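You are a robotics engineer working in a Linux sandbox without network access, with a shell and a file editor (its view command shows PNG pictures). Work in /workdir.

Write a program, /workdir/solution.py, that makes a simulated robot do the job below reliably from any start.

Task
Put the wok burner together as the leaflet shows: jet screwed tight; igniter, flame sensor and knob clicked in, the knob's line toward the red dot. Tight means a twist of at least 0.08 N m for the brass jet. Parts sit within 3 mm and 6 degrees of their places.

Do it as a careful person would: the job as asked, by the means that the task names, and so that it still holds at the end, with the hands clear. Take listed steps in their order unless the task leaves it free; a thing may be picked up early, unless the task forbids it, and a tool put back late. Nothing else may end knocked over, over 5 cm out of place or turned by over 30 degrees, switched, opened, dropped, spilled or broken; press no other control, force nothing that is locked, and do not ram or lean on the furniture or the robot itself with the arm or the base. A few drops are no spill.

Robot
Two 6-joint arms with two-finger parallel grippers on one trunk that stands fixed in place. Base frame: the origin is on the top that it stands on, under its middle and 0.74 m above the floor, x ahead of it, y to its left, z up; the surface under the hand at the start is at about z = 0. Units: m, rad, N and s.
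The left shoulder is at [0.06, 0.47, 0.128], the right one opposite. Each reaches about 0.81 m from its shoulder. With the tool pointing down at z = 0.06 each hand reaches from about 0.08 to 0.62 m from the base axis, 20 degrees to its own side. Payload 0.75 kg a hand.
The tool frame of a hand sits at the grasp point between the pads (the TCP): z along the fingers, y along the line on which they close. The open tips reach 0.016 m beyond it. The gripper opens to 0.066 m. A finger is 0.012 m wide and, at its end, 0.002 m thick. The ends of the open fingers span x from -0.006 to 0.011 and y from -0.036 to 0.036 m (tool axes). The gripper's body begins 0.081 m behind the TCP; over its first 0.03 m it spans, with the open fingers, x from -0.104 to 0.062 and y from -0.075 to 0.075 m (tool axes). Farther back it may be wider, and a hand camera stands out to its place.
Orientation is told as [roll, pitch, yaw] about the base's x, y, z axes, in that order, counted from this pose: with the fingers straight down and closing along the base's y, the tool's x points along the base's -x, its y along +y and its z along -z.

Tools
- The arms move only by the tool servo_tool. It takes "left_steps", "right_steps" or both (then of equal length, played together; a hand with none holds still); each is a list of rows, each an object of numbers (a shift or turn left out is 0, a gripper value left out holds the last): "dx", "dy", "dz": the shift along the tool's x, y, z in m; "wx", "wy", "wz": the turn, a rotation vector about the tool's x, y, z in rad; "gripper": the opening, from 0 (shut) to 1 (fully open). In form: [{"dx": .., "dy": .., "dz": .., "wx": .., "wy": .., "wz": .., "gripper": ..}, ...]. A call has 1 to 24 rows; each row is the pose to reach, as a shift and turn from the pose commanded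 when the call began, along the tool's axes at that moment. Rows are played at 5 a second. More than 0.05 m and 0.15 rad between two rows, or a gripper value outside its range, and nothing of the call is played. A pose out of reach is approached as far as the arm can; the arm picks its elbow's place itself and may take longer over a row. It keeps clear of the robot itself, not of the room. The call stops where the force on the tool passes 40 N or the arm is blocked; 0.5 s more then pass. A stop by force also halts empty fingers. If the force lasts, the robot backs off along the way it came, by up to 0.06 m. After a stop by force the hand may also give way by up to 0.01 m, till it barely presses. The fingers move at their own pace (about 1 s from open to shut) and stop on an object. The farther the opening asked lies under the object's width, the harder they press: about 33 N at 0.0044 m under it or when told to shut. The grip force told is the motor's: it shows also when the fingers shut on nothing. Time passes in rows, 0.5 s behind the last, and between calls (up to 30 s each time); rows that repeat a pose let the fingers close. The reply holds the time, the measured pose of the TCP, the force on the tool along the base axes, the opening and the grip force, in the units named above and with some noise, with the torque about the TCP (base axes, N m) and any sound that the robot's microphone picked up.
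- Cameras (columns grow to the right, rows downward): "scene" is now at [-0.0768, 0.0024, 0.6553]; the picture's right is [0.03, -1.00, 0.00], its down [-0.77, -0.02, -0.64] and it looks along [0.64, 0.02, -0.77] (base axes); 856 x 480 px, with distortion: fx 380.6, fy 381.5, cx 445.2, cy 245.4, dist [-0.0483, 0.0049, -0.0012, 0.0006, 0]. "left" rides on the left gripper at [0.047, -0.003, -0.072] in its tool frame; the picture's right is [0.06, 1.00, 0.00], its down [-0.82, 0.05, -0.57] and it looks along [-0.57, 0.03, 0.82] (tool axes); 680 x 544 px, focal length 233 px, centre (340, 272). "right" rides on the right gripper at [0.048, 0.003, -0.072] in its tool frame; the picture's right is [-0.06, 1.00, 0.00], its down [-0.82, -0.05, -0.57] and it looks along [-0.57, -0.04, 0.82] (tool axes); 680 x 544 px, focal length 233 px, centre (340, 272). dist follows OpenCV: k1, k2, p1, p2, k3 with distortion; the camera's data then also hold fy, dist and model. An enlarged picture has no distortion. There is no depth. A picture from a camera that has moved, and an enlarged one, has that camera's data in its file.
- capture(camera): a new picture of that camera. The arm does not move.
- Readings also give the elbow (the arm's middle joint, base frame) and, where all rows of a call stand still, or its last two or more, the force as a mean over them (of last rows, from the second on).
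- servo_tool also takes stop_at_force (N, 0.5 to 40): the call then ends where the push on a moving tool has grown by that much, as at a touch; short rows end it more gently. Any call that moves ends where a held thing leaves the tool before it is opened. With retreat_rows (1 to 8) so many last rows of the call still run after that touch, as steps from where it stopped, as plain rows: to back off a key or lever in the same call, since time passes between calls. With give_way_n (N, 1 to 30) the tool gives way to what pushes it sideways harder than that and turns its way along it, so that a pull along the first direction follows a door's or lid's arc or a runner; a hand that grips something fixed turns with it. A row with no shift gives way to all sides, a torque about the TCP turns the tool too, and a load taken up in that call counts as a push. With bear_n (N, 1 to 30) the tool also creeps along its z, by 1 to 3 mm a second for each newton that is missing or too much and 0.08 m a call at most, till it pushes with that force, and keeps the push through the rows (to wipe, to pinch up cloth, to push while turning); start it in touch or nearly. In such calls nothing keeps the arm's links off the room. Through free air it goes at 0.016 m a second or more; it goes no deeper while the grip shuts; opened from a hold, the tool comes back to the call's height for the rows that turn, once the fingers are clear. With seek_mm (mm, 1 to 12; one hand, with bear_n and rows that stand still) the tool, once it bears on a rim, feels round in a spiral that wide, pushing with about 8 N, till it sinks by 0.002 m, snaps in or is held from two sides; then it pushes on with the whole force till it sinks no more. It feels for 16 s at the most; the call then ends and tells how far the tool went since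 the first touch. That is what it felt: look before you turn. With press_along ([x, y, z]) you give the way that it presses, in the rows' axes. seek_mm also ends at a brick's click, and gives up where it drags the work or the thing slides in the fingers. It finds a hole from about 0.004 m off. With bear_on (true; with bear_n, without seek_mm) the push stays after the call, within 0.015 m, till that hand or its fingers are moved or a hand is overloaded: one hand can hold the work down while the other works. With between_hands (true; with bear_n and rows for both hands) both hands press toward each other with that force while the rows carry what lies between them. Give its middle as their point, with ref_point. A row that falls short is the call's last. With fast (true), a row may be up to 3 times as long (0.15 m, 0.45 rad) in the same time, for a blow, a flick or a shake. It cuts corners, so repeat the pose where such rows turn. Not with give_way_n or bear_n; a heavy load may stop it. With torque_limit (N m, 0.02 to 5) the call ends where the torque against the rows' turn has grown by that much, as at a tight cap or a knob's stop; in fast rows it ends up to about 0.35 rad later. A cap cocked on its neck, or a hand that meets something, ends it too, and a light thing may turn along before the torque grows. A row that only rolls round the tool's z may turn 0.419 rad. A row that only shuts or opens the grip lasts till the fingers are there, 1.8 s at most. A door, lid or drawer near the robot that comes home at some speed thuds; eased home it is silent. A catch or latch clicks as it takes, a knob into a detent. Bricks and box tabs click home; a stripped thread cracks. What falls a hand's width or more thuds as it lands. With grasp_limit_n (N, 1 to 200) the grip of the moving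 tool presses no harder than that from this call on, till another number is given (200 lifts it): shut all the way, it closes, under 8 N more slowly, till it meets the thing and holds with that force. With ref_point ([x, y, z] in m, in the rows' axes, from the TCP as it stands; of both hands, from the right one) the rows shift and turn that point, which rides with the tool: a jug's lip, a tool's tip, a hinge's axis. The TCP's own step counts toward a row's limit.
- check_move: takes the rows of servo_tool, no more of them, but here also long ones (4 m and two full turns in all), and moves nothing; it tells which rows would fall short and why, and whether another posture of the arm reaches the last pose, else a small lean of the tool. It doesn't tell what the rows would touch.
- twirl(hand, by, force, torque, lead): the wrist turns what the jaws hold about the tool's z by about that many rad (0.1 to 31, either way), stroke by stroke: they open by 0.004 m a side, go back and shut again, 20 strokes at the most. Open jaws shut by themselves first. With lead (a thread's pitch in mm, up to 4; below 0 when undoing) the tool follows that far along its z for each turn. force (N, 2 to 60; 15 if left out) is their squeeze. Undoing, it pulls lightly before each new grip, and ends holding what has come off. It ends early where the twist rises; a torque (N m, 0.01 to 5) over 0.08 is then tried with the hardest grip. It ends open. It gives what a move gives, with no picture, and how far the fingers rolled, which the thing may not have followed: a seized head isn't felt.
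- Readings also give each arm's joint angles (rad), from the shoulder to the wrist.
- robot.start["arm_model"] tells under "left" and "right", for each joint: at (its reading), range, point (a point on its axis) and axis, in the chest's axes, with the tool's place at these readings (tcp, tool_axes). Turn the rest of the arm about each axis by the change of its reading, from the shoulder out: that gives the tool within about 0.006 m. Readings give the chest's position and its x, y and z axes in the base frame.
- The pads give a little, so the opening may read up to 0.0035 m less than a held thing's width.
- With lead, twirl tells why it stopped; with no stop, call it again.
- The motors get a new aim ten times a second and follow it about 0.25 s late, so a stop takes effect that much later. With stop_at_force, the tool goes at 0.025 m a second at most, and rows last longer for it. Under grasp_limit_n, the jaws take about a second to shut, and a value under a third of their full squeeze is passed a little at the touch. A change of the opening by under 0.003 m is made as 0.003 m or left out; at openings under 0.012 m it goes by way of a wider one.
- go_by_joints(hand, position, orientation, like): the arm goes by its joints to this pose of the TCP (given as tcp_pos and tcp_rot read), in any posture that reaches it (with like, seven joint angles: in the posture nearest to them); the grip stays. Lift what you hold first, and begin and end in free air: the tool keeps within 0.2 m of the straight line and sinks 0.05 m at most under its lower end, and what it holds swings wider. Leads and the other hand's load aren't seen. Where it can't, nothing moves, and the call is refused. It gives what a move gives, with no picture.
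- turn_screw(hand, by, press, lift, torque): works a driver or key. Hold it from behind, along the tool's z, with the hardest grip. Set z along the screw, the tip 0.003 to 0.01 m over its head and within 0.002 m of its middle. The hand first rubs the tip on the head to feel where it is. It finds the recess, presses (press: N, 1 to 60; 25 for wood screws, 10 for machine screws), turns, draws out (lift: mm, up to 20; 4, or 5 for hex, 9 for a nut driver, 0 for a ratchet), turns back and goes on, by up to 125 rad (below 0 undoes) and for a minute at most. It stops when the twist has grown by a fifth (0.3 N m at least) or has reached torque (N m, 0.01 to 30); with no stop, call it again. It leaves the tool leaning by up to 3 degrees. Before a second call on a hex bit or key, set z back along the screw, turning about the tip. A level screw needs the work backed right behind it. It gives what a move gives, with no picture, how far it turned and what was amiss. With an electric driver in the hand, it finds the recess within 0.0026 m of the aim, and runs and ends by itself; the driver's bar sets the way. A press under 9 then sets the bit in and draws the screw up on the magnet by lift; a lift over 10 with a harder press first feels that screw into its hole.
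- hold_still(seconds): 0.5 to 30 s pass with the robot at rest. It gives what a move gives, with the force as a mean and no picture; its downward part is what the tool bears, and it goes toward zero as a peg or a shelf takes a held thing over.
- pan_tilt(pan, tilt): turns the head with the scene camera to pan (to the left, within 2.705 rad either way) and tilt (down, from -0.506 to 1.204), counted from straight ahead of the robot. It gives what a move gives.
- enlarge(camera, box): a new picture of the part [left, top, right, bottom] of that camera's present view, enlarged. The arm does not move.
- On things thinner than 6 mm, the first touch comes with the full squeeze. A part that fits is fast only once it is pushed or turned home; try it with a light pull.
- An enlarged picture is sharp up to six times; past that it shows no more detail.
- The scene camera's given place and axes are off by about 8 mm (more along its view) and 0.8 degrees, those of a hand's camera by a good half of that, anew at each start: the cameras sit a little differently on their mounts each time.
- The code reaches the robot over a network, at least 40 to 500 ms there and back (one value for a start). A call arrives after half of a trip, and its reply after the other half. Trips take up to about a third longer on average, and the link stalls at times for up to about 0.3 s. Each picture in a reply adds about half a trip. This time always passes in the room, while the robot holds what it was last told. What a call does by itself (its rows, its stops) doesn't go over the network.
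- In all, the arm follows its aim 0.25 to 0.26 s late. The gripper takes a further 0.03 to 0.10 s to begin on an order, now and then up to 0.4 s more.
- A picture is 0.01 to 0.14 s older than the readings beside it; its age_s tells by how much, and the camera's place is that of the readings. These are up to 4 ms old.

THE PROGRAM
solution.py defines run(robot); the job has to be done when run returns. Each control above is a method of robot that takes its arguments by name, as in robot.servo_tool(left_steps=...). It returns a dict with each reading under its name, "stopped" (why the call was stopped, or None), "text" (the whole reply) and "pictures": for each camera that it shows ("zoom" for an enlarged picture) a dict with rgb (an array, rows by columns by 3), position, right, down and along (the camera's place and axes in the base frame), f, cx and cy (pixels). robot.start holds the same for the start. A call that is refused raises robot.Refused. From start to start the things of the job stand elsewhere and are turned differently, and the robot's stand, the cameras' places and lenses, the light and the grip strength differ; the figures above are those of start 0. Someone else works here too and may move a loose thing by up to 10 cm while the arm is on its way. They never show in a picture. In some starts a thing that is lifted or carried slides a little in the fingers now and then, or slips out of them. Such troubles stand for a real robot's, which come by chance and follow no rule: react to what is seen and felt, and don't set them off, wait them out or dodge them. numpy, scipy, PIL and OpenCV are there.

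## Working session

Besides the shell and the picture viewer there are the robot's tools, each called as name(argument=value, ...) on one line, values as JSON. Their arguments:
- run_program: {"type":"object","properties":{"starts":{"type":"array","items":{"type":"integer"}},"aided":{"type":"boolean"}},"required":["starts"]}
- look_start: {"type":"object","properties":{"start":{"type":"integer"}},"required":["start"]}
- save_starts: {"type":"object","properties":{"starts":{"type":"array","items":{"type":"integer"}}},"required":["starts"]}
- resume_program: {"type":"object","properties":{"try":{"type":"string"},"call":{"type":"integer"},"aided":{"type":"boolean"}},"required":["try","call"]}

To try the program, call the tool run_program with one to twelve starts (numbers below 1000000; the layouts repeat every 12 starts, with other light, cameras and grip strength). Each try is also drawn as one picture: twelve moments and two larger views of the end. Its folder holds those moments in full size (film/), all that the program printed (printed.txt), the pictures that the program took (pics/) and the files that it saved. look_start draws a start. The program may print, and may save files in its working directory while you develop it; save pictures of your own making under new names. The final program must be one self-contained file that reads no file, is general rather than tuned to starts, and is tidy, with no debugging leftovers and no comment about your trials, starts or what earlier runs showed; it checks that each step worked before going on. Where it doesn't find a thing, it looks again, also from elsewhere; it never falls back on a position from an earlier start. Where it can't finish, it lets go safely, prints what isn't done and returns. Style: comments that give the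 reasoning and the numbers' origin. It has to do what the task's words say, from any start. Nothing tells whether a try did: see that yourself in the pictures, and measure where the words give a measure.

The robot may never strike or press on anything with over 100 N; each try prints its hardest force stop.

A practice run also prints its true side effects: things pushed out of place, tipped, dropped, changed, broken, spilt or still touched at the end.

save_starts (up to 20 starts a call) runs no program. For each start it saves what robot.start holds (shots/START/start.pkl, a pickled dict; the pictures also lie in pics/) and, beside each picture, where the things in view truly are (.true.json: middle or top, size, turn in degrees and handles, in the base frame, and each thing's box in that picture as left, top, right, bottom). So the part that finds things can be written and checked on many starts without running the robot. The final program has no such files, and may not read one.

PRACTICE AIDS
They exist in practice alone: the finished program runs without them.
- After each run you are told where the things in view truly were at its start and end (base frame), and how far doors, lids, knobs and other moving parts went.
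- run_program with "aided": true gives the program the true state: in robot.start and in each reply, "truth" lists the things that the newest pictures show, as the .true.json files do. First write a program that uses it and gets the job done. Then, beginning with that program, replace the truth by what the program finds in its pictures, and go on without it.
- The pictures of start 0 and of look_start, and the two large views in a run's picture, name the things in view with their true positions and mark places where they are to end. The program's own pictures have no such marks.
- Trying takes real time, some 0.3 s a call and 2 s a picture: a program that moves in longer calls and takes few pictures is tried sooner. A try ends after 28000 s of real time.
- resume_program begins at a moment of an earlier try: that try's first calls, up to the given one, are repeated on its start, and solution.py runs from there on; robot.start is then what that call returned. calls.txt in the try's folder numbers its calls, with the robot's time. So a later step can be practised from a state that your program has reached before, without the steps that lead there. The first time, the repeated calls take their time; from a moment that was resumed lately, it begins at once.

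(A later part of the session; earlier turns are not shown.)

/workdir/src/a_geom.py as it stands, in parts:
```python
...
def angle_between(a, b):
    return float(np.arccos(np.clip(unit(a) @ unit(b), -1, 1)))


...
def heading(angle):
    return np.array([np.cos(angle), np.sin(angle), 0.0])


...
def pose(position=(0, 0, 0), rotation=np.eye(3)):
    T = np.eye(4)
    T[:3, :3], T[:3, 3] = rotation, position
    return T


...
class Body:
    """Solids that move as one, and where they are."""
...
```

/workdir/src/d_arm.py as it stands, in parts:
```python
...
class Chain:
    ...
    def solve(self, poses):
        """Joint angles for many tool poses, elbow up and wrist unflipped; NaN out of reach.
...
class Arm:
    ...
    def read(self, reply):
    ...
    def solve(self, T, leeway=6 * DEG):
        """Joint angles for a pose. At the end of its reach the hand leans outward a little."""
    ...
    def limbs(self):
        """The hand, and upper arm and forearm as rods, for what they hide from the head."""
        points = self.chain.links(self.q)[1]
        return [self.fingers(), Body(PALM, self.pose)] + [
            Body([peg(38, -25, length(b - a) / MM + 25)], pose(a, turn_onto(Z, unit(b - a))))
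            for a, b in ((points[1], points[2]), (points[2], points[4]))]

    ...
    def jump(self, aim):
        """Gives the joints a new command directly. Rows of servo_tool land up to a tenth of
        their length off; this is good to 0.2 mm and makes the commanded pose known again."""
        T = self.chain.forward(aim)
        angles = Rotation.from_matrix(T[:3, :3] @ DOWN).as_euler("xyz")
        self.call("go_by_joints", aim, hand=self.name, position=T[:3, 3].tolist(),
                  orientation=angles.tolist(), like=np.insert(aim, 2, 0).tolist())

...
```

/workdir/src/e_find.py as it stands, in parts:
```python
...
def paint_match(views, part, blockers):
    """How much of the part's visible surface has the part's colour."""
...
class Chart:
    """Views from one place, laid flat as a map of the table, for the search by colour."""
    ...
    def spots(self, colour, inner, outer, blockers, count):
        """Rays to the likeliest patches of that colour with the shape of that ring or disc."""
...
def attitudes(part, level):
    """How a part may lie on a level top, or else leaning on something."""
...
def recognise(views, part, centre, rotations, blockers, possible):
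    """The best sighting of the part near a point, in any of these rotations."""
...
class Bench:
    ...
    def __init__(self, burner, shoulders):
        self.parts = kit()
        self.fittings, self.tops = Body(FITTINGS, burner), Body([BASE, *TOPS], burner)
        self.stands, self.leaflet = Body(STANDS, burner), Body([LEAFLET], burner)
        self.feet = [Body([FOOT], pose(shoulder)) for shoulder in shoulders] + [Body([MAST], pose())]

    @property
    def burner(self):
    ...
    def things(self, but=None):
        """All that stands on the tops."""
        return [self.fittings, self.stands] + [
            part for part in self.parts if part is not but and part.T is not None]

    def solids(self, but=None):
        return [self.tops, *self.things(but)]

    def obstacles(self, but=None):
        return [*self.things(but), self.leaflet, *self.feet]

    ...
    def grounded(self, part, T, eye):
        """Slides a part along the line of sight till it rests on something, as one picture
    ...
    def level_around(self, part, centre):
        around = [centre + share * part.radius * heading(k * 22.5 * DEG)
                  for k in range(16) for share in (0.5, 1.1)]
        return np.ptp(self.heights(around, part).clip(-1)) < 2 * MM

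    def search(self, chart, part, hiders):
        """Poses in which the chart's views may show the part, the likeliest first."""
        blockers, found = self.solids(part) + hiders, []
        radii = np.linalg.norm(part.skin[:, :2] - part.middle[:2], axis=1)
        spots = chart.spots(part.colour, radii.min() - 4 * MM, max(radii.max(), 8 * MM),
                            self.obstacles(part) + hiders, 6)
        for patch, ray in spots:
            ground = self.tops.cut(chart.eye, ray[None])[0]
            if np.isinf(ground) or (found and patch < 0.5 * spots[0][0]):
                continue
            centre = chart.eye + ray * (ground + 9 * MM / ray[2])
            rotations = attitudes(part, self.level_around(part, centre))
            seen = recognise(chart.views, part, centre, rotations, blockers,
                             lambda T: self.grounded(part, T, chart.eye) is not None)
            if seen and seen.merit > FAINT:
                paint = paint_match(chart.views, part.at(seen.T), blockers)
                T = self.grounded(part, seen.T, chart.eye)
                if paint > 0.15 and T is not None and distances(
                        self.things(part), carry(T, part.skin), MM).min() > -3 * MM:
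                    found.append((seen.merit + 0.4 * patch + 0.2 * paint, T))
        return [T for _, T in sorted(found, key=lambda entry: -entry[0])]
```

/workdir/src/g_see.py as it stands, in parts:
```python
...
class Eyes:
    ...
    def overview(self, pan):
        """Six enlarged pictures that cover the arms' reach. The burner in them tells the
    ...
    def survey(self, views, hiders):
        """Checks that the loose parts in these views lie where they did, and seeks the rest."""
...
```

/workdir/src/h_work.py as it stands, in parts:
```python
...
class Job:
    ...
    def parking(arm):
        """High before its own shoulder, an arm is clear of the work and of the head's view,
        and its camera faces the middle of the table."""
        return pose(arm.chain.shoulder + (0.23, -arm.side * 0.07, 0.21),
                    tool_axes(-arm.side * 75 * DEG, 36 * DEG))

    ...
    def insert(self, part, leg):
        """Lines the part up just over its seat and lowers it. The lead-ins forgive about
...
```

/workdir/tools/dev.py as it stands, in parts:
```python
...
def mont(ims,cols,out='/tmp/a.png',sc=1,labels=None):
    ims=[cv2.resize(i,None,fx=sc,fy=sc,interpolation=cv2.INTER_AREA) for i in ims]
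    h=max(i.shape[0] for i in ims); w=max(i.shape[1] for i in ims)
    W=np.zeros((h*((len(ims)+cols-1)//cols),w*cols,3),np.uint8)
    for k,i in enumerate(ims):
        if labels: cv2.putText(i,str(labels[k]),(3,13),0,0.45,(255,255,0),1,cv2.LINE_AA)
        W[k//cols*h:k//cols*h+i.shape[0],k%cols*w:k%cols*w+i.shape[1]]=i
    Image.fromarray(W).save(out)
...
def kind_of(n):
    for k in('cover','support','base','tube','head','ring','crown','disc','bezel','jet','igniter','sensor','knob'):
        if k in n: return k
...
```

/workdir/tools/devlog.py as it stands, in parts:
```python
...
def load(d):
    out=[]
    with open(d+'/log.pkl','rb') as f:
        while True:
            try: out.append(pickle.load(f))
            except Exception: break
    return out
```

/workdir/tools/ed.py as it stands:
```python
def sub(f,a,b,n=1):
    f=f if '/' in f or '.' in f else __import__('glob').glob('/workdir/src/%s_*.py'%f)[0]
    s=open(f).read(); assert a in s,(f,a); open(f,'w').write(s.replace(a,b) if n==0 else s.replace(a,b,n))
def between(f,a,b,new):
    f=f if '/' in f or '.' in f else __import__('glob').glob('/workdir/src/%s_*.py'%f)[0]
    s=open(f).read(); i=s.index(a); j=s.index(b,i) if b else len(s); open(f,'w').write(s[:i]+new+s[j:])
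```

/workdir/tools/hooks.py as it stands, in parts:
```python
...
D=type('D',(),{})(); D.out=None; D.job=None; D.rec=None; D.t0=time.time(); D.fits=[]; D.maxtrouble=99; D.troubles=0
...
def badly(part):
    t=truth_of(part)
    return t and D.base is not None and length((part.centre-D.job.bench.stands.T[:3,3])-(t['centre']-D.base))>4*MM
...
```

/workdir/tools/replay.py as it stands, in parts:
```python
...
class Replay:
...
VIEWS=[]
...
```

```bash
cd /workdir && cat src/a_geom.py src/b_vision.py
```

```text
import collections
import contextlib
import copy
import functools
import itertools
import re

import cv2
import numpy as np
from scipy import ndimage, sparse
from scipy.linalg import block_diag
from scipy.spatial import ConvexHull
from scipy.spatial.distance import cdist
from scipy.spatial.transform import Rotation

MM = 1e-3
DEG = np.pi / 180
X, Y, Z = np.eye(3)


# ----------------------------------------------------------------------------- poses
# A pose is a 4 x 4 matrix. A twist is a shift and a rotation vector, in that order.

def unit(v):
    v = np.asarray(v, float)
    return v / (np.linalg.norm(v, axis=-1, keepdims=True) + 1e-12)


def length(v):
    return float(np.linalg.norm(v))


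def angle_between(a, b):
    return float(np.arccos(np.clip(unit(a) @ unit(b), -1, 1)))


def wrap(angle, period=2 * np.pi):
    return (angle + period / 2) % period - period / 2


def heading(angle):
    return np.array([np.cos(angle), np.sin(angle), 0.0])


def bearing(v):
    return float(np.arctan2(v[1], v[0]))


def turn(vector):
    return cv2.Rodrigues(np.asarray(vector, float))[0]


def turn_vector(matrix):
    return Rotation.from_matrix(matrix).as_rotvec()


def turn_onto(a, b):
    """The smallest rotation that takes direction a to direction b."""
    axis = np.cross(a, b)
    if length(axis) < 1e-9:
        axis = np.cross(a, X if abs(a[0]) < 0.9 else Y)
    return turn(unit(axis) * angle_between(a, b))


def pose(position=(0, 0, 0), rotation=np.eye(3)):
    T = np.eye(4)
    T[:3, :3], T[:3, 3] = rotation, position
    return T


def inverse(T):
    return pose(-T[:3, :3].T @ T[:3, 3], T[:3, :3].T)


def carry(T, points):
    return np.asarray(points, float) @ T[:3, :3].T + T[:3, 3]


def shifted(T, shift):
    return pose(shift) @ T


def levelled(T, height):
    return pose(np.r_[T[:2, 3], height], turn(bearing(T[:3, 0]) * Z))


def motion(twist, pivot):
    """The rigid motion that turns about pivot and then shifts."""
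    R = turn(twist[3:])
    return pose(pivot - R @ pivot + twist[:3], R)


def twist_of(M, pivot):
    return np.r_[carry(M, pivot) - pivot, turn_vector(M[:3, :3])]


def twist_between(A, B):
    return twist_of(B @ inverse(A), A[:3, 3])


def blend(A, B, share):
    return motion(share * twist_between(A, B), A[:3, 3]) @ A


# ----------------------------------------------------------------------------- solids
# Every thing is a few turned or flat-faced solids. A solid tells which of its edges can
# show from a point of view, and where it cuts a ray; that is all that the vision needs.

CREASE = np.cos(25 * DEG)   # faces that meet more flatly than this show no edge


class Turned:
    """A solid of revolution. The profile (radius, height; mm) runs counter-clockwise."""

    def __init__(self, profile, at=(0, 0)):
        self.a = np.array(profile, float) * MM
        self.b = np.roll(self.a, -1, axis=0)
        self.at = np.r_[at, 0] * MM
        self.normal = unit((self.b - self.a)[:, ::-1] * [1, -1])
        radius, low, high = self.a[:, 0].max(), self.a[:, 1].min(), self.a[:, 1].max()
        self.middle = self.at + Z * (low + high) / 2
        self.reach = np.hypot(radius, (high - low) / 2)

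    def edges(self, eye, spacing):
        """Lists (points, tangents, outward); outward is zero except on the outline."""
        eye = eye - self.at
        found = []
        for (r, z), end, before, after in zip(self.a, self.b, np.roll(self.normal, 1, 0),
                                              self.normal):
            if r > 0:
                angles = np.linspace(0, 2 * np.pi, max(10, int(2 * np.pi * r / spacing)), False)
                radial = np.c_[np.cos(angles), np.sin(angles), 0 * angles]
                sight = np.c_[radial @ eye - r, np.full(len(angles), eye[2] - z)]
                one, two = sight @ before > 0, sight @ after > 0
                outline = (one != two) & (before[0] * after[1] > before[1] * after[0])
                keep = outline | (one & two & (before @ after < CREASE))
                out = (radial * (before + after)[0] + Z * (before + after)[1]) * outline[:, None]
                tangent = radial[:, [1, 0, 2]] * [-1, 1, 0]
                found.append(((self.at + r * radial + z * Z)[keep], tangent[keep], out[keep]))
            if abs(after[0]) > 0.2 and r + end[0] > 0:
                # The two lines along which the sight grazes a cylinder or cone.
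                cosine = (r - after[1] / after[0] * (eye[2] - z)) / (length(eye[:2]) + 1e-9)
                count = int(length(end - (r, z)) / spacing + 0.5)
                if abs(cosine) < 1 and count:
                    share = (np.arange(count)[:, None] + 0.5) / count
                    for side in (1, -1):
                        radial = heading(bearing(eye) + side * np.arccos(cosine))
                        p, q = r * radial + z * Z, end[0] * radial + end[1] * Z
                        found.append((self.at + p + share * (q - p), unit(q - p) + 0 * share,
                                      after[0] * radial + after[1] * Z + 0 * share))
        return found

    def cut(self, origins, rays):
        """How far along each ray its first crossing of the surface lies (inf: none)."""
        o, d = (origins - self.at)[:, :, None], rays[:, :, None]
        (r0, z0), (r1, z1) = self.a.T, self.b.T
        level = z0 == z1
        with np.errstate(all="ignore"):
            t = (z0[level] - o[:, 2]) / d[:, 2]
            r = np.hypot(o[:, 0] + t * d[:, 0], o[:, 1] + t * d[:, 1])
            cuts = [np.where((t > 0) & ((r - r0[level]) * (r - r1[level]) <= 0), t, np.inf)]
            r0, z0, r1, z1 = (v[~level & (r0 + r1 > 0)] for v in (r0, z0, r1, z1))
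            slope = (r1 - r0) / (z1 - z0)
            start, rate = r0 + slope * (o[:, 2] - z0), slope * d[:, 2]
            a = d[:, 0] ** 2 + d[:, 1] ** 2 - rate ** 2
            b = o[:, 0] * d[:, 0] + o[:, 1] * d[:, 1] - start * rate
            root = np.sqrt(b * b - a * (o[:, 0] ** 2 + o[:, 1] ** 2 - start ** 2))
            for t in ((-b - root) / a, (-b + root) / a):
                z = o[:, 2] + t * d[:, 2]
                cuts.append(np.where((t > 0) & ((z - z0) * (z - z1) <= 0), t, np.inf))
        return np.hstack(cuts).min(1)

    def distance(self, points):
        """Distance from the surface, below zero inside."""
        p = points - self.at
        p = np.c_[np.hypot(p[:, 0], p[:, 1]), p[:, 2]][:, None] - self.a
        side = self.b - self.a
        share = np.clip((p * side).sum(2) / (side * side).sum(1), 0, 1)
        gaps = np.linalg.norm(p - share[..., None] * side, axis=2)
        spans = (p[..., 1] >= 0) != (p[..., 1] >= side[:, 1])
        before = (p[..., 0] * side[:, 1] < p[..., 1] * side[:, 0]) == (side[:, 1] > 0)
        inside = (spans & before).sum(1) % 2
        return gaps[:, self.a[:, 0] + self.b[:, 0] > 0].min(1) * (1 - 2 * inside)

    def surface(self, spacing):
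        circles = []
        for a, b in zip(self.a, self.b):
            for r, z in np.linspace(a, b, int(length(b - a) / spacing) + 1, False):
                angles = np.linspace(0, 2 * np.pi, int(2 * np.pi * r / spacing) + 4, False)
                if r > 0:
                    circles.append(np.c_[r * np.cos(angles), r * np.sin(angles), z + 0 * angles])
        return np.vstack(circles) + self.at


class Block:
    """The convex hull of some corners (mm)."""

    def __init__(self, corners, creases=True):
        self.corners = np.array(corners, float) * MM
        hull = ConvexHull(self.corners)
        self.planes = np.unique(hull.equations.round(7), axis=0)
        self.middle = self.corners.mean(0)
        self.reach = np.linalg.norm(self.corners - self.middle, axis=1).max()
        self.triangles = self.corners[hull.simplices]
        self.lines = []
        for i, neighbours in enumerate(hull.neighbors):
            for k, j in enumerate(neighbours):
                one, two = hull.equations[[i, j], :3]
                if i < j and one @ two < 0.99999:
                    p, q = self.corners[np.delete(hull.simplices[i], k)]
                    self.lines.append((p, q, one, two, creases and one @ two < CREASE))

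    def edges(self, eye, spacing):
        found = []
        for p, q, one, two, sharp in self.lines:
            facing = int(one @ (eye - p) > 0) + int(two @ (eye - p) > 0)
            count = int(length(q - p) / spacing + 0.5)
            if count and (facing == 1 or (facing == 2 and sharp)):
                share = (np.arange(count)[:, None] + 0.5) / count
                found.append((p + share * (q - p), unit(q - p) + 0 * share,
                              (one + two) * (facing == 1) + 0 * share))
        return found

    def cut(self, origins, rays):
        rate = rays @ self.planes[:, :3].T + 1e-15
        t = -(origins @ self.planes[:, :3].T + self.planes[:, 3]) / rate
        enter = np.where(rate < 0, t, 0).max(1).clip(0)
        leave = np.where(rate > 0, t, np.inf).min(1)
        return np.where(enter < leave, enter, np.inf)

    def distance(self, points):
        return (points @ self.planes[:, :3].T + self.planes[:, 3]).max(1)

    def surface(self, spacing):
        points = [self.corners]
        points += [np.linspace(p, q, int(length(q - p) / spacing) + 2) for p, q, *_ in self.lines]
        for triangle in self.triangles:
            n = int(np.ptp(triangle, axis=0).max() / spacing) + 1
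            shares = [(i, j, n - i - j) for i in range(n + 1) for j in range(n + 1 - i)]
            points.append(np.array(shares) @ triangle / n)
        points = np.vstack(points)
        first = np.unique((points / spacing).round(), axis=0, return_index=True)[1]
        return points[np.union1d(first, np.arange(len(self.corners)))]


def box(xs, ys, zs, angle=0.0, **kind):
    return Block(np.array(list(itertools.product(xs, ys, zs))) @ turn(angle * Z).T, **kind)


class Body:
    """Solids that move as one, and where they are."""

    def __init__(self, solids, T=None, spacing=1.5 * MM):
        self.solids, self.T, self.spacing = solids, T, spacing
        self.middles = np.array([solid.middle for solid in solids])
        self.reaches = np.array([solid.reach for solid in solids])

    def at(self, T):
        twin = copy.copy(self)
        twin.T = T
        return twin

    def surface(self, spacing):
        return np.vstack([solid.surface(spacing) for solid in self.solids])

    def edges(self, eye):
        eye = carry(inverse(self.T), eye)
        found = [e for solid in self.solids for e in solid.edges(eye, self.spacing)]
        points, tangents, outward = (np.vstack(column) for column in zip(*found))
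        R = self.T[:3, :3]
        return carry(self.T, points), tangents @ R.T, outward @ R.T

    def cut(self, origins, rays):
        """For unit rays: the distance to the first surface."""
        origins, rays = carry(inverse(self.T), origins) + 0 * rays, rays @ self.T[:3, :3]
        along = (self.middles @ rays.T - (origins * rays).sum(1)).clip(0)
        passes = cdist(self.middles, origins, "sqeuclidean") - along ** 2
        near = passes <= 1.01 * self.reaches[:, None] ** 2
        first = np.full(len(rays), np.inf)
        for k in np.flatnonzero(near.any(1)):
            some = near[k]
            first[some] = np.minimum(first[some], self.solids[k].cut(origins[some], rays[some]))
        return first

    def distance(self, points, limit):
        """Distance of each point from the body, as far as it is under the limit."""
        points = carry(inverse(self.T), points)
        near = cdist(self.middles, points) < self.reaches[:, None] + limit
        least = np.full(len(points), limit)
        for k in np.flatnonzero(near.any(1)):
            some = near[k]
            least[some] = np.minimum(least[some], self.solids[k].distance(points[some]))
        return least


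def first_cut(bodies, origins, rays):
    return np.min([body.cut(origins, rays) for body in bodies], axis=0)


def distances(bodies, points, limit=0.05):
    return np.min([body.distance(points, limit) for body in bodies], axis=0)
# ----------------------------------------------------------------------------- pictures

DIRECTIONS = 8      # edge directions that are told apart in the coarse search
EDGE = 0.045        # slope of the log colour per pixel at which an edge counts half


def camera_pose(picture):
    axes = np.c_[picture["right"], picture["down"], picture["along"]]
    return pose(picture["position"], Rotation.from_matrix(axes).as_matrix())


class View:
    """A picture without distortion and the best known pose T of its camera."""

    def __init__(self, picture, T):
        self.rgb, self.f, self.T = np.asarray(picture["rgb"]), picture["f"], T
        # The cameras count from the corner of the first pixel, arrays from its middle.
        self.centre = np.array([picture["cx"], picture["cy"]]) - 0.5
        self.size = np.array(self.rgb.shape[1::-1])
        # In logarithms an edge is as strong in the shade as in the light; the added
        # constant keeps the grain of black areas down.
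        self.levels = [np.log(cv2.GaussianBlur(self.rgb.astype(np.float32), (0, 0), 0.8) + 30)]
        self.responses = {}

    @property
    def eye(self):
        return self.T[:3, 3]

    def level(self, k):
        """The picture halved k times."""
        while len(self.levels) <= k:
            self.levels.append(cv2.pyrDown(self.levels[-1]))
        return self.levels[k]

    def project(self, points):
        local = carry(inverse(self.T), points)
        depth = np.maximum(local[..., 2], 1e-4)
        return self.f * local[..., :2] / depth[..., None] + self.centre, depth

    def rays(self, pixels):
        flat = (np.atleast_2d(pixels) - self.centre) / self.f
        return unit(np.c_[flat, np.ones(len(flat))]) @ self.T[:3, :3].T

    def shows(self, points, margin=3):
        pixels, depth = self.project(points)
        return (depth > 0.02) & ((pixels > margin) & (pixels < self.size - 1 - margin)).all(-1)

    def response(self, k):
        """For each direction a map from 0 to 1: is there an edge with that normal close by?"""
        if k not in self.responses:
            gx, gy = (cv2.Sobel(self.level(k), -1, *d, scale=1 / 8) for d in ((1, 0), (0, 1)))
            xx, yy, xy = (gx * gx).sum(2), (gy * gy).sum(2), (gx * gy).sum(2)
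            maps = []
            for angle in np.arange(DIRECTIONS) * 2 * np.pi / DIRECTIONS:
                match = (float(np.cos(angle)) * (xx - yy) + float(np.sin(angle)) * 2 * xy)
                match = (match / (xx + yy + EDGE ** 2)).clip(0) ** 2
                match[[0, -1]], match[:, [0, -1]] = 0, 0
                maps.append(match)
            self.responses[k] = np.array(maps)
        return self.responses[k]


class Lens:
    """Takes whole or enlarged pictures with one camera."""

    def __init__(self, robot, name):
        self.robot, self.name = robot, name
        self.frame = View(robot.start["pictures"][name], None)

    def shoot(self, T, points=None):
        """With points: enlarged till they just fit, as seen from camera pose T, by six at most."""
        if points is None:
            return self.robot.capture(camera=self.name)["pictures"][self.name]
        self.frame.T, size = T, self.frame.size
        pixels = self.frame.project(points)[0].clip(0, size)
        half = size * np.clip((np.ptp(pixels, axis=0) / size).max(), 1 / 6, 1) / 2
        middle = ((pixels.min(0) + pixels.max(0)) / 2).clip(half, size - half)
        area = np.r_[middle - half, middle + half].round().astype(int).tolist()
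        return self.robot.enlarge(camera=self.name, box=area)["pictures"]["zoom"]


class Trace:
    """The edges of some bodies as one view should show them, and how they move in it
    when the bodies move by a twist about the pivot."""

    def __init__(self, view, bodies, blockers, pivot):
        self.view = view
        parts = [body.edges(view.eye) for body in bodies]
        points, tangents, outward = (np.vstack(column) for column in zip(*parts))
        keep = np.flatnonzero(view.shows(points))
        for body in list(bodies) + list(blockers):
            rays = unit(view.eye - points[keep])
            # Started a little off the surface, or an edge would hide itself.
            starts = points[keep] + 0.3 * MM * rays + 0.05 * MM * outward[keep]
            # The last 35 mm before a hand's camera are its own housing.
            free = np.linalg.norm(view.eye - starts, axis=1) - 35 * MM
            keep = keep[body.cut(starts, rays) > free]
        self.points, self.tangents, self.outward = points[keep], tangents[keep], outward[keep]
        self.place(np.eye(4), pivot)

    def place(self, M, pivot):
        view, points = self.view, carry(M, self.points)
        self.pixels, depth = view.project(points)
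        self.scale = view.f / depth
        right, down, along = view.T[:3, :3].T
        flat = (self.pixels - view.centre) / view.f
        by_shift = (np.array([right, down]) - flat[..., None] * along) * self.scale[:, None, None]
        by_turn = np.cross((points - carry(M, pivot))[:, None], by_shift)
        self.rates = np.concatenate([by_shift, by_turn], axis=2)
        tangents = np.einsum("nij,nj->ni", by_shift, self.tangents @ M[:3, :3].T)
        self.normals = unit(tangents[:, ::-1] * [1, -1])

    def scores(self, twists, grain, most=250):
        """For each twist the share of edge points that land within about grain (m) of an
        edge of their own direction."""
        some = np.linspace(0, len(self.points) - 1, min(most, len(self.points))).astype(int)
        k = int(np.clip(np.round(np.log2(np.median(self.scale) * grain / 1.5)), 0, 4))
        maps = self.view.response(k)
        normals = self.normals[some]
        direction = np.round(np.arctan2(normals[:, 1], normals[:, 0]) / np.pi * DIRECTIONS)
        pixels = self.pixels[some, :, None] + self.rates[some] @ twists.T
        u, v = (pixels / 2 ** k + 0.5).astype(np.int32).transpose(1, 0, 2)
        return maps[direction.astype(int)[:, None] % DIRECTIONS,
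                    v.clip(0, maps.shape[1] - 1), u.clip(0, maps.shape[2] - 1)].mean(0)

    def measure(self, reach):
        """Looks along each point's normal for the likeliest edge within about reach (m).
        Gives its offset and the reach in pixels, and its strength from 0 to 1."""
        reach = np.maximum(self.scale * reach, 1.0)
        k = int(np.clip(np.log2(np.median(reach) / 2.5), 0, 3))
        steps = np.arange(-12, 13)
        sideways = self.normals[:, ::-1] * [1, -1]
        strips = []
        for side in (-1.5, 0, 1.5):
            at = ((self.pixels / 2 ** k + side * sideways)[:, None]
                  + steps[:, None] * self.normals[:, None]).astype(np.float32)
            strips.append(cv2.remap(self.view.level(k), at[..., 0], at[..., 1],
                                    cv2.INTER_LINEAR, borderMode=cv2.BORDER_REPLICATE))
        mean = sum(strips) / 3
        across = np.linalg.norm(mean[:, 3:-1] - mean[:, 1:-3], axis=2) / 2
        lengthwise = np.linalg.norm(strips[2] - strips[0], axis=2)[:, 2:-2] / 3
        # The place is taken from the plain values: logarithms would push it to the dark side.
        slope = np.linalg.norm(np.exp(mean[:, 2:]) - np.exp(mean[:, :-2]), axis=2)
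        before, here, after = slope[:, :-2], slope[:, 1:-1], slope[:, 2:]
        peak = (here >= before) & (here > after)
        between = 0.5 * (after - before) / np.maximum(2 * here - before - after, 1e-9) * peak
        offsets = (steps[2:-2] + between) * 2 ** k
        strength = peak * across ** 2 / (across ** 2 + 4 * lengthwise ** 2 + EDGE ** 2)
        best = (strength * np.exp(-0.5 * (offsets / reach[:, None]) ** 2)).argmax(1)
        rows = np.arange(len(best))
        return offsets[rows, best], reach, strength[rows, best]


def spread(shift, tilt, spin=None, axes=np.eye(3)):
    """How unsure a pose is: a matrix that makes twists of unit normal noise."""
    tilt = np.broadcast_to(tilt, 2)
    S = np.zeros((6, 6))
    S[:3, :3] = axes * np.broadcast_to(shift, 3)
    S[3:, 3:] = axes * np.r_[tilt, tilt[0] if spin is None else spin]
    return S


class Fit:
    """Moves some bodies as one until their edges lie on those in the views.

    M is that motion, support the share of the visible edges that were found, and
    cover the covariance of the twist that is left about the pivot."""

    def __init__(self, views, bodies, blockers, pivot, unsure, grain=2 * MM, search=True):
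        self.pivot, self.unsure = pivot, unsure
        self.M, self.support, self.count = np.eye(4), 0.0, 0
        self.cover = unsure @ unsure.T
        traces = self.trace(views, bodies, blockers)
        if not traces:
            return
        starts = self.search(traces, grain) if search else [np.eye(4)]
        tried = [self.refine(traces, M, grain * np.array([1, 0.7, 0.5, 0.3])) for M in starts]
        self.M = max(tried, key=lambda result: result[1])[0]
        self.traces = self.trace(views, bodies, blockers)
        if self.traces:
            reaches = np.geomspace(max(grain / 2, 0.4 * MM), 0.25 * MM, 6)
            self.M, self.support, self.cover = self.refine(self.traces, self.M, reaches)
            self.count = sum(len(trace.points) for trace in self.traces)

    def trace(self, views, bodies, blockers):
        """The edges that show after the motion so far, carried back to before it."""
        moved, back = [body.at(self.M @ body.T) for body in bodies], inverse(self.M)
        traces = [Trace(view, moved, blockers, self.pivot) for view in views]
        for trace in traces:
            trace.points = carry(back, trace.points)
            trace.tangents = trace.tangents @ self.M[:3, :3]
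        return [trace for trace in traces if len(trace.points) >= 8]

    def search(self, traces, grain, count=2500, rounds=4, kept=4):
        """Tries random twists, breeds the best, and gives a few that differ."""
        random = np.random.default_rng(0)
        shares = np.sqrt([len(trace.points) for trace in traces])
        swarm = random.normal(size=(count, 6))
        for k in range(rounds):
            twists = swarm @ self.unsure.T
            coarse = grain * (2 if k < 2 else 1)
            merit = shares @ [trace.scores(twists, coarse) for trace in traces] / shares.sum()
            order = np.argsort(0.002 * (swarm ** 2).sum(1) - merit)
            parents = swarm[order[:40]]
            swarm = np.repeat(parents, count // 80, axis=0)
            swarm = np.r_[parents, swarm + 0.4 * 0.55 ** k * random.normal(size=swarm.shape)]
        moves = np.vstack([trace.rates / trace.scale[:, None, None] for trace in traces])[::5]
        chosen = [np.zeros(6)]
        for twist in twists[order[:150]]:
            if len(chosen) < kept and all(
                    np.sqrt(((moves @ (twist - other)) ** 2).sum(1).mean()) > grain / 2
                    for other in chosen):
                chosen.append(twist)
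        return [motion(twist, self.pivot) for twist in chosen]

    def refine(self, traces, M, reaches):
        """Least squares on the distances to the nearest edges, with a shrinking reach."""
        prior = np.linalg.inv(self.unsure @ self.unsure.T)
        for reach in reaches:
            H, g, found = prior.copy(), -prior @ twist_of(M, self.pivot), []
            for trace in traces:
                trace.place(M, self.pivot)
                offset, pixels, strength = trace.measure(reach)
                found.append(strength * np.exp(-0.5 * (offset / pixels) ** 2))
                J = np.einsum("ni,nij->nj", trace.normals, trace.rates)
                weighted = J.T * (found[-1] * strength / pixels ** 2)
                H, g = H + weighted @ J, g + weighted @ offset
            M = motion(np.linalg.solve(H, g), carry(M, self.pivot)) @ M
        return M, float(np.concatenate(found).mean()), np.linalg.inv(H)
```

```bash
cd /workdir && cat tools/dev.py tools/devlog.py tools/replay.py tools/plans.py; ls runs | tail -40 | tr '\n' ' '; nproc; df -h /workdir | tail -1
```

```text
import sys, json, glob, os, pickle
os.environ.setdefault("OPENBLAS_NUM_THREADS","1")
sys.path.insert(0,'/workdir/tools')
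for _f in sorted(glob.glob('/workdir/src/[a-y]_*.py')):
    exec(compile(open(_f).read(),_f,'exec'))
from PIL import Image
from devlog import load
np.set_printoptions(precision=2,suppress=True,linewidth=160)
R0=np.diag([-1.,1,-1])
def pic(path):
    d=json.load(open(path[:-4]+'.json')); d['rgb']=np.array(Image.open(path).convert('RGB')); return d
def rawview(path):
    p=pic(path); v=View(p,camera_pose(p)); v.T0=v.T.copy(); v.name=path; return v
def draw(view,bodies,blockers=(),img=None,color=(0,255,0),sc=1):
    if img is None: img=cv2.resize(view.rgb,None,fx=sc,fy=sc,interpolation=cv2.INTER_CUBIC)
    t=Trace(view,bodies,blockers,np.zeros(3))
    for u,v in (t.pixels+.5)*sc-.5:
        cv2.circle(img,(int(round(u*8)),int(round(v*8))),7,color,-1,cv2.LINE_AA,3)
    return img
def mont(ims,cols,out='/tmp/a.png',sc=1,labels=None):
    ims=[cv2.resize(i,None,fx=sc,fy=sc,interpolation=cv2.INTER_AREA) for i in ims]
    h=max(i.shape[0] for i in ims); w=max(i.shape[1] for i in ims)
    W=np.zeros((h*((len(ims)+cols-1)//cols),w*cols,3),np.uint8)
    for k,i in enumerate(ims):
        if labels: cv2.putText(i,str(labels[k]),(3,13),0,0.45,(255,255,0),1,cv2.LINE_AA)
        W[k//cols*h:k//cols*h+i.shape[0],k%cols*w:k%cols*w+i.shape[1]]=i
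    Image.fromarray(W).save(out)
def tcp(r,h): return pose(r[h+'_tcp_pos'],Rotation.from_euler('xyz',r[h+'_tcp_rot']).as_matrix()@R0)
def onplane(v,px,z):
    r=v.rays(np.array(px,float)); return v.eye+r*((z-v.eye[2])/r[:,2])[:,None]
def tw(t): return np.r_[t[:3]/MM,t[3:]/DEG]
def kind_of(n):
    for k in('cover','support','base','tube','head','ring','crown','disc','bezel','jet','igniter','sensor','knob'):
        if k in n: return k
def crop(views,c,bodies,blockers=(),r=.035,n=230,color=(0,255,0)):
    v=min(views,key=lambda v:abs(v.project(c)[0]/v.size-.5).max()); px,dep=v.project(c); s=n/(2*r*v.f/dep)
    A=np.array([[s,0,n/2-s*px[0]],[0,s,n/2-s*px[1]]]); im=cv2.warpAffine(v.rgb,A,(n,n),flags=cv2.INTER_CUBIC)
    if bodies:
        for u,w in Trace(v,bodies,blockers,c).pixels@A[:,:2].T+A[:,2]:
            if abs(u)<1e4 and abs(w)<1e4: cv2.circle(im,(int(u*8),int(w*8)),5,color,-1,cv2.LINE_AA,3)
    return im
import pickle, time
class Logged:
    """dev only: records every call"""
    def __init__(s,robot):
        s.r=robot; s.start=robot.start; s.Refused=robot.Refused; s.n=0; s.t=0
        s.f=open('log.pkl','wb'); s.rec('start',{},robot.start); s.last=robot.start; s.truth=robot.start.get('truth')
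    def rec(s,name,kw,r):
        d={k:v for k,v in r.items() if k!='pictures'}
        d['pictures']={c:{a:b for a,b in p.items() if a!='rgb'} for c,p in r.get('pictures',{}).items()}
        pickle.dump((s.n,name,kw,d),s.f); s.f.flush()
    def __getattr__(s,name):
        def f(**kw):
            s.n+=1
            try: r=getattr(s.r,name)(**kw)
            except s.Refused as e:
                s.rec(name,kw,{'text':'REFUSED '+str(e),'stopped':'refused'}); raise
            s.rec(name,kw,r); s.last=r; s.t=r.get('t',s.t)
            if r.get('truth'): s.truth=r['truth']
            return r
        return f
def load(d):
    out=[]
    with open(d+'/log.pkl','rb') as f:
        while True:
            try: out.append(pickle.load(f))
            except Exception: break
    return out
# dev only: replays a logged inspect / measure offline
exec(open('/workdir/tools/dev.py').read()); exec(open('/workdir/tools/hooks.py').read())
_cache={}
def runlog(run):
    if run not in _cache:
        d='/workdir/runs/'+run; L=load(d); files=sorted(glob.glob(d+'/pics/*.png'),key=lambda f:int(os.path.basename(f).split('_')[0]))
        groups=[list(g) for _,g in itertools.groupby(files,key=lambda f:os.path.basename(f).split('_')[0])]
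        withp=[e[0] for e in L if e[3].get('pictures')]
        _cache[run]=L,dict(zip(withp,groups)),records(d)
    return _cache[run]
class Replay:
    Refused=RuntimeError
    def __init__(s,run,n,first=None):
        s.L,s.files,_=runlog(run); s.n=n; s.t=0; L0,f0,_=runlog(first or run)
        s.start=dict(L0[0][3],pictures={f.split('_')[-1][:-4]:pic(f) for f in f0[0]}); s.truth=s.start.get('truth')
    def reply(s,n):
        r=s.L[n][3]
        if r.get('truth'): s.truth=r['truth']
        return dict(r,pictures={f.split('_')[-1][:-4]:pic(f) for f in s.files.get(n,[])})
    def __getattr__(s,name):
        def f(**kw):
            s.n+=1; assert s.L[s.n][1]==name,(s.n,s.L[s.n][1],name); return s.reply(s.n)
        return f
VIEWS=[]
_vi=View.__init__
def _view(self,*a): _vi(self,*a); VIEWS.append(self)
View.__init__=_view
def setup(run,end,kinds=('inspect','measure'),first=None):
    """job in the state before the record that ends at call `end`"""
    rec=[r for r in runlog(run)[2] if r[1]==end and r[2] in kinds][0]
    D.robot=Replay(run,rec[0],first); D.out=sys.stdout; D.rec=None; D.job=job=Job(D.robot); restore(job,rec[4]); VIEWS.clear()
    args=[[a for a in job.arms if a.name==x[1]][0] if isinstance(x,tuple) and x[0]=='arm' else job.bench.parts[x[1]] if isinstance(x,tuple) and x[0]=='part' else x for x in rec[3]]
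    return job,rec,args
def redo(run,end,first=None):
    job,rec,args=setup(run,end,first=first)
    try: getattr(job.eyes,rec[2])(*args)
    except Trouble as e: print('TROUBLE',e)
    return job,args[0],args[1],list(VIEWS)
def show(run,ends,sc=.7,first=None,out='/tmp/a.png',cols=3):
    ims=[]
    for end in ends:
        job,arm,part,views=redo(run,end,first)
        for v in views:
            im=draw(v,[job.bench.fittings],job.bench.things()[1:]+job.eyes.limbs(),color=(255,0,255))
            draw(v,[Body(fingers(arm.gap)[:2],arm.pose)],job.bench.things(),im,(0,200,255))
            if part.T is not None: draw(v,[part],job.bench.solids(part)+job.eyes.limbs(),im)
            ims.append(im)
    mont(ims,cols,out,sc)
if __name__=='__main__' and len(sys.argv)>2: show(sys.argv[1],[int(x) for x in sys.argv[2:]])
# dev: plans for all layouts from logged overviews
__name__='x'; exec(open('/workdir/tools/replay.py').read())
def layout(k):
    f='/tmp/layout%d.pkl'%k
    run=[os.path.basename(d) for d in sorted(glob.glob('/workdir/runs/*_start*')) if int(d.split('start')[-1])%12==k and os.path.exists(d+'/rec.pkl') and records(d) and records(d)[0][0]<80 and records(d)[0][0]>20][-1]
    rec=records('/workdir/runs/'+run)[0]
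    job,_,_=setup(run,rec[1],(rec[2],)); return job
if len(sys.argv)>1:
  for k in map(int,sys.argv[1].split(',')):
    job=layout(k); print('LAYOUT',k); D.out=open('/dev/null','w')
    for p in job.bench.parts:
        seat=job.bench.free(p,p.seats)[0]
        if len(sys.argv)<3 or any(w in p.name for w in sys.argv[2:]):
            t=time.time()
            try: leg=job.planner.leg(p,seat,[]); print('  ',legtext(job.planner,leg,p),'%.1fs'%(time.time()-t))
            except Trouble as e: print('  ',e)
        p.T=seat.T; p.seat=seat
008_start124 008_start125 008_start126 008_start127 008_start128 008_start129 008_start130 009_start120 010_start120 011_start120 012_start120 013_start120 014_start120 015_start120 015_start125 015_start127 016_start120 016_start127 017_start127 018_start127 019_start120 020_start120 020_start127 021_start120 021_start125 021_start127 021_start130 022_start126 023_start132 023_start133 023_start134 023_start135 023_start136 023_start137 023_start138 023_start139 023_start140 023_start141 023_start142 023_start143 2
/dev/vda        252G  2.6G   79G   4% /
```

```bash
cd /workdir && python3 - <<'E'
import json,glob,numpy as np
P=[]
for k in range(12):
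    f=glob.glob('shots/%d/pics/*scene*.true.json'%k) or glob.glob('shots/%d/*scene*.true.json'%k)
    t=json.load(open(f[0])); t=t if isinstance(t,list) else t.get('things',t)
    print(k,' '.join('%s(%.0f,%.0f)'%(x['name'].split()[-1][:4],x['centre'][0]*100,x['centre'][1]*100) for x in t if 'support' not in x['name']))
E
python3 - <<'E'
import sys; sys.path.insert(0,'/workdir/tools')
from ed import *
sub('e',"""        self.feet = [Body([FOOT], pose(shoulder)) for shoulder in shoulders] + [Body([MAST], pose())]
""","""        self.feet = [Body([FOOT], pose(shoulder)) for shoulder in shoulders]
        self.mast = Body([MAST], pose())
""")
sub('e',"self.leaflet, *self.feet]","self.leaflet, *self.feet, self.mast]")
sub('e',"self.obstacles(part) + hiders, 6)","[*self.things(part), self.leaflet, *self.feet, *hiders], 6)")
E
cat > /tmp/s1.py <<'E'
__name__='x'; exec(open('/workdir/tools/replay.py').read())
for run in sys.argv[1:]:
    D.robot=R=Replay(run,0); D.out=sys.stdout; D.rec=None; D.job=job=Job(R)
    B=[t for t in R.start.get('truth',[]) if 'base' in t['name']]
    D.base=np.array(B[0]['centre'])+.0125*heading((B[0]['yaw']+90)*DEG)+[0,0,.013]
    VIEWS.clear()
    for a in job.arms: a.jump(a.solve(job.parking(a))); a.parked=True
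    views=job.eyes.overview(0.0); job.bench=job.eyes.bench; job.eyes.survey(views,job.eyes.limbs())
mont([v.rgb for v in views],3,sc=.55)
E
python3 /tmp/s1.py 023_start132 023_start143
```

```text
0 tube(27,26) head(43,26) ring(42,43) ring(25,42) crow(30,-15) disc(30,-24) beze(30,-33) jet(20,-18) igni(25,-16) sens(18,-39) knob(14,-27) base(35,4)
1 tube(16,21) head(42,20) ring(37,38) ring(22,34) crow(33,-20) disc(37,-30) beze(34,-40) jet(16,-9) igni(33,-44) sens(18,-32) knob(27,-47) base(36,-2)
2 tube(27,30) head(42,30) ring(49,47) ring(27,45) crow(33,-12) disc(35,-19) beze(34,-29) jet(16,-14) igni(17,-14) sens(18,-35) knob(21,-28) base(36,9)
3 tube(12,18) head(39,19) ring(37,34) ring(17,30) crow(52,-44) disc(37,-33) beze(35,-40) jet(16,-27) igni(20,-22) sens(30,-42) knob(27,-33) base(34,-3)
4 tube(25,31) head(47,22) ring(59,39) ring(36,43) crow(30,-42) disc(31,-26) beze(30,-35) jet(26,-21) igni(21,-14) sens(19,-25) knob(14,-35) base(38,2)
5 tube(24,24) head(51,25) ring(46,45) ring(24,38) crow(34,-15) disc(35,-26) beze(33,-33) jet(19,-7) igni(17,-15) sens(18,-39) knob(14,-33) base(38,5)
6 tube(14,23) head(34,32) ring(51,48) ring(31,53) crow(33,-10) disc(38,-17) beze(34,-28) jet(18,1) igni(28,-18) sens(18,-23) knob(16,-32) base(36,10)
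7 tube(17,27) head(45,26) ring(48,45) ring(30,42) crow(35,-37) disc(30,-17) beze(29,-32) jet(15,-12) igni(27,-23) sens(17,-28) knob(13,-22) base(36,5)
8 tube(14,23) head(46,28) ring(53,45) ring(31,40) crow(33,-14) disc(52,-38) beze(34,-32) jet(22,-18) igni(22,-12) sens(16,-23) knob(18,-36) base(36,6)
9 tube(24,16) head(44,20) ring(51,38) ring(22,39) crow(60,-37) disc(41,-28) beze(38,-40) jet(24,-23) igni(18,-20) sens(20,-40) knob(28,-46) base(39,-2)
10 tube(22,26) head(45,30) ring(50,46) ring(34,48) crow(33,-12) disc(37,-20) beze(33,-29) jet(16,-9) igni(18,-18) sens(21,-36) knob(16,-31) base(37,8)
11 tube(27,14) head(39,18) ring(42,34) ring(26,36) crow(33,-24) disc(56,-44) beze(34,-41) jet(20,-31) igni(21,-23) sens(15,-37) knob(23,-47) base(35,-4)
  10     0 find_burner [0.36 0.06 0.03] 0.77/1897 0.77/1896 (0.5s) 
  10     0 survey flame sensor ERR [ 4.2 -2.4 -0.1] tilt 114/114; flame ring ERR [-5.3 -0.1 -0.2] tilt 0/0; cover ring ERR [-4.6 -1.6  0. ] tilt 0/0; knob ERR [ 3.4 -2.5  0.2] tilt 1/0 0.62/85 0.61/157 0.76/384 0.64/376 0.38/382 0.48/444 (12.3s) 
  10     0 find_burner [ 0.36 -0.04  0.05] 0.77/1844 0.77/1843 (0.6s) 
  10     0 survey flame sensor NONE; centre disc ERR [-327.4  -31.9   13.8] tilt 19/11; bezel NONE; knob ERR [187.9 517.6  53.5] tilt 62/0 0.27/132 0.39/318 0.73/228 0.71/228 0.73/228 0.73/228 (19.2s) 
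```

View /tmp/a.png

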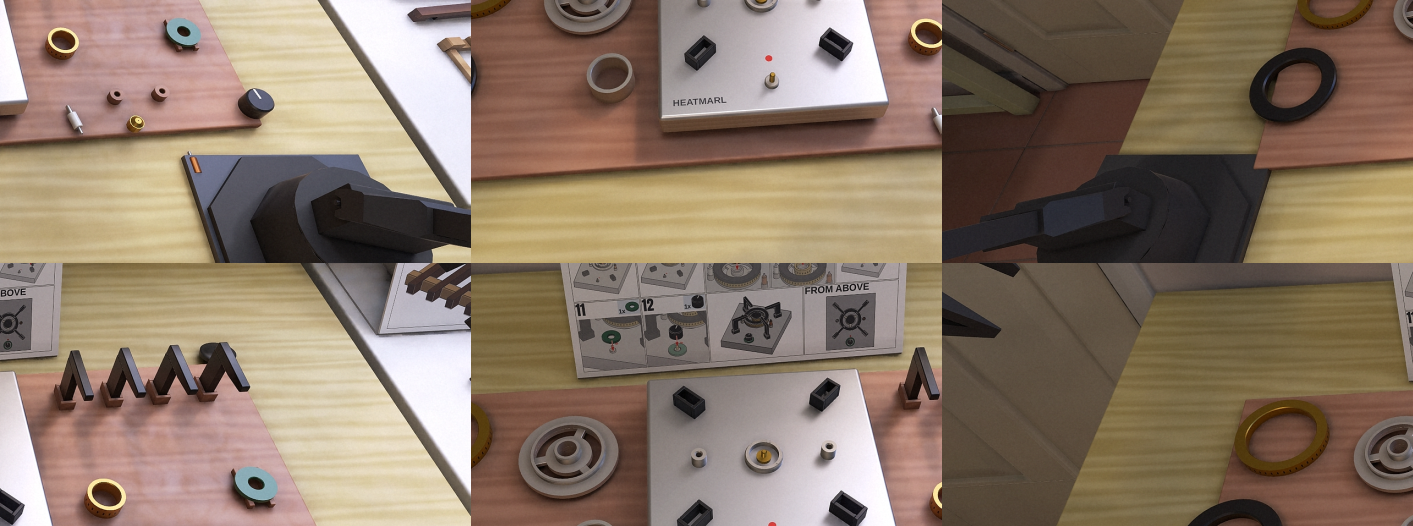

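```bash
cd /workdir && cat > /tmp/s2.py <<'E'
exec(open('/tmp/s1.py').read())
b=job.bench; chart=Chart(views,b.tops); hid=job.eyes.limbs()
for p in b.parts:
    if p.T is None or badly(p):
        p.T=None
for p in b.parts:
    if p.T is None:
        t=[t for t in R.truth if kind_of(t['name'])==kind_of(p.name)] or [t for t in R.start['truth'] if kind_of(t['name'])==kind_of(p.name)]
        print(p.name,'true',t and t[0]['centre'],t and t[0]['tilt'])
        radii = np.linalg.norm(p.skin[:, :2] - p.middle[:2], axis=1); bl=b.solids(p)+hid
        for patch,ray in chart.spots(p.colour, radii.min() - 4 * MM, max(radii.max(), 8 * MM),[*b.things(p), b.leaflet, *b.feet, *hid],4):
            ground=b.tops.cut(chart.eye,ray[None])[0]
            if np.isinf(ground): continue
            c=chart.eye+ray*(ground+9*MM/ray[2]); seen=recognise(views,p,c,attitudes(p,b.level_around(p,c)),bl,lambda T:b.grounded(p,T,chart.eye) is not None)
            print('  ',round(float(patch),2),c,seen and (round(seen.merit,2),round(paint_match(views,p.at(seen.T),bl),2),b.grounded(p,seen.T,chart.eye) is not None,round(angle_between(seen.T[:3,2],Z)/DEG)))
E
python3 /tmp/s2.py 023_start143; (python3 /tmp/s1.py 023_start13{3,4,5,6,7} > /tmp/o1 & python3 /tmp/s1.py 023_start1{38,39,40,41,42} > /tmp/o2; wait; cat /tmp/o1 /tmp/o2 | grep survey | sed 's/ [01]\.[0-9]*\/[0-9]*//g')
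```

```text
  10     0 find_burner [ 0.36 -0.04  0.05] 0.77/1844 0.77/1843 (0.5s) 
  10     0 survey flame sensor NONE; centre disc ERR [-327.4  -31.9   13.8] tilt 19/11; bezel NONE; knob ERR [187.9 517.6  53.5] tilt 62/0 0.27/132 0.39/318 0.73/228 0.71/228 0.73/228 0.73/228 (18.7s) 
flame sensor true [0.154, -0.372, -0.003] 90
   0.35 [ 0.15 -0.38 -0.  ] (np.float64(0.26), 0.07, True, 88)
   0.23 [ 0.45 -0.26  0.01] (np.float64(0.28), 0.21, True, 73)
   0.21 [ 0.45 -0.2   0.01] (np.float64(0.37), 0.28, False, 124)
   0.17 [ 0.3  -0.22  0.01] (np.float64(0.31), 0.36, False, 59)
centre disc true [0.561, -0.435, 0.0] 11
   0.21 [ 0.24 -0.49 -0.  ] (np.float64(0.52), 0.3, True, 19)
   0.14 [ 0.57 -0.43 -0.  ] (np.float64(0.27), 0.31, True, 176)
   0.05 [ 0.27 -0.11  0.05] (np.float64(0.24), 0.48, False, 48)
   0.05 [ 0.14 -0.38 -0.  ] (np.float64(0.23), 0.21, True, 5)
bezel true [0.343, -0.411, 0.013] 0
   0.04 [ 0.34 -0.42  0.01] (np.float64(0.8), 0.13, True, 0)
knob true [0.232, -0.47, 0.014] 0
   0.3 [ 0.24 -0.49 -0.  ] (np.float64(0.84), 0.32, True, 2)
   0.24 [ 0.57 -0.43 -0.  ] (np.float64(0.62), 0.49, False, 109)
   0.1 [ 0.27 -0.11  0.05] (np.float64(0.63), 0.58, False, 57)
   0.07 [ 0.41 -0.09  0.05] (np.float64(0.51), 0.66, False, 67)
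  10     0 survey igniter ERR [-0.4  5.8  2. ] tilt 74/90 (15.9s) 
  10     0 survey jet ERR [-2.8  3.3  0.3] tilt 4/0; flame sensor ERR [-4.6  2.8  0.2] tilt 90/90; flame ring ERR [ 4.2 -1.6 -0.6] tilt 0/0; cover ring ERR [ 4.3  1.  -0.2] tilt 0/0; bezel ERR [-3.8  1.1 -0.1] tilt 0/0; knob ERR [-3.8  2.5  0.7] tilt 1/0 (8.6s) 
  10     0 survey igniter ERR [-2.4  3.9  1. ] tilt 84/90; flame sensor NONE (13.5s) 
  10     0 survey jet ERR [-3.6  1.8  1.2] tilt 3/0; flame sensor ERR [-3.7  2.5  0.3] tilt 87/90; flame ring ERR [ 3.7 -1.6  0.3] tilt 10/10; crown ERR [-4.6  1.9 -0.1] tilt 20/21; pan support ERR [-4.3 -0.2 -0.4] tilt 0/0; bezel ERR [-4.1  1.3  0.3] tilt 0/0; knob ERR [-4.4  2.5  0.4] tilt 2/0 (12.5s) 
  10     0 survey jet NONE; flame sensor ERR [  7.8 312.5   7.1] tilt 65/90 (12.8s) 
  10     0 survey igniter ERR [-4.1  1.  -0.3] tilt 90/90; flame sensor ERR [-4.2  2.4  0.6] tilt 93/90; flame ring ERR [ 4.8 -2.5  0.4] tilt 0/0; cover ring ERR [5.7 0.4 0. ] tilt 16/16; pan support ERR [-3.8 -1.4 -0.4] tilt 0/0; bezel ERR [-4.1  0.1  0.4] tilt 0/0; knob ERR [-4.8  2.5  0.7] tilt 1/0 (12.1s) 
  10     0 survey  (11.7s) 
  10     0 survey  (7.8s) 
  10     0 survey  (10.6s) 
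  10     0 survey flame sensor ERR [257.8 205.8  26.7] tilt 58/90 (12.4s) 
```

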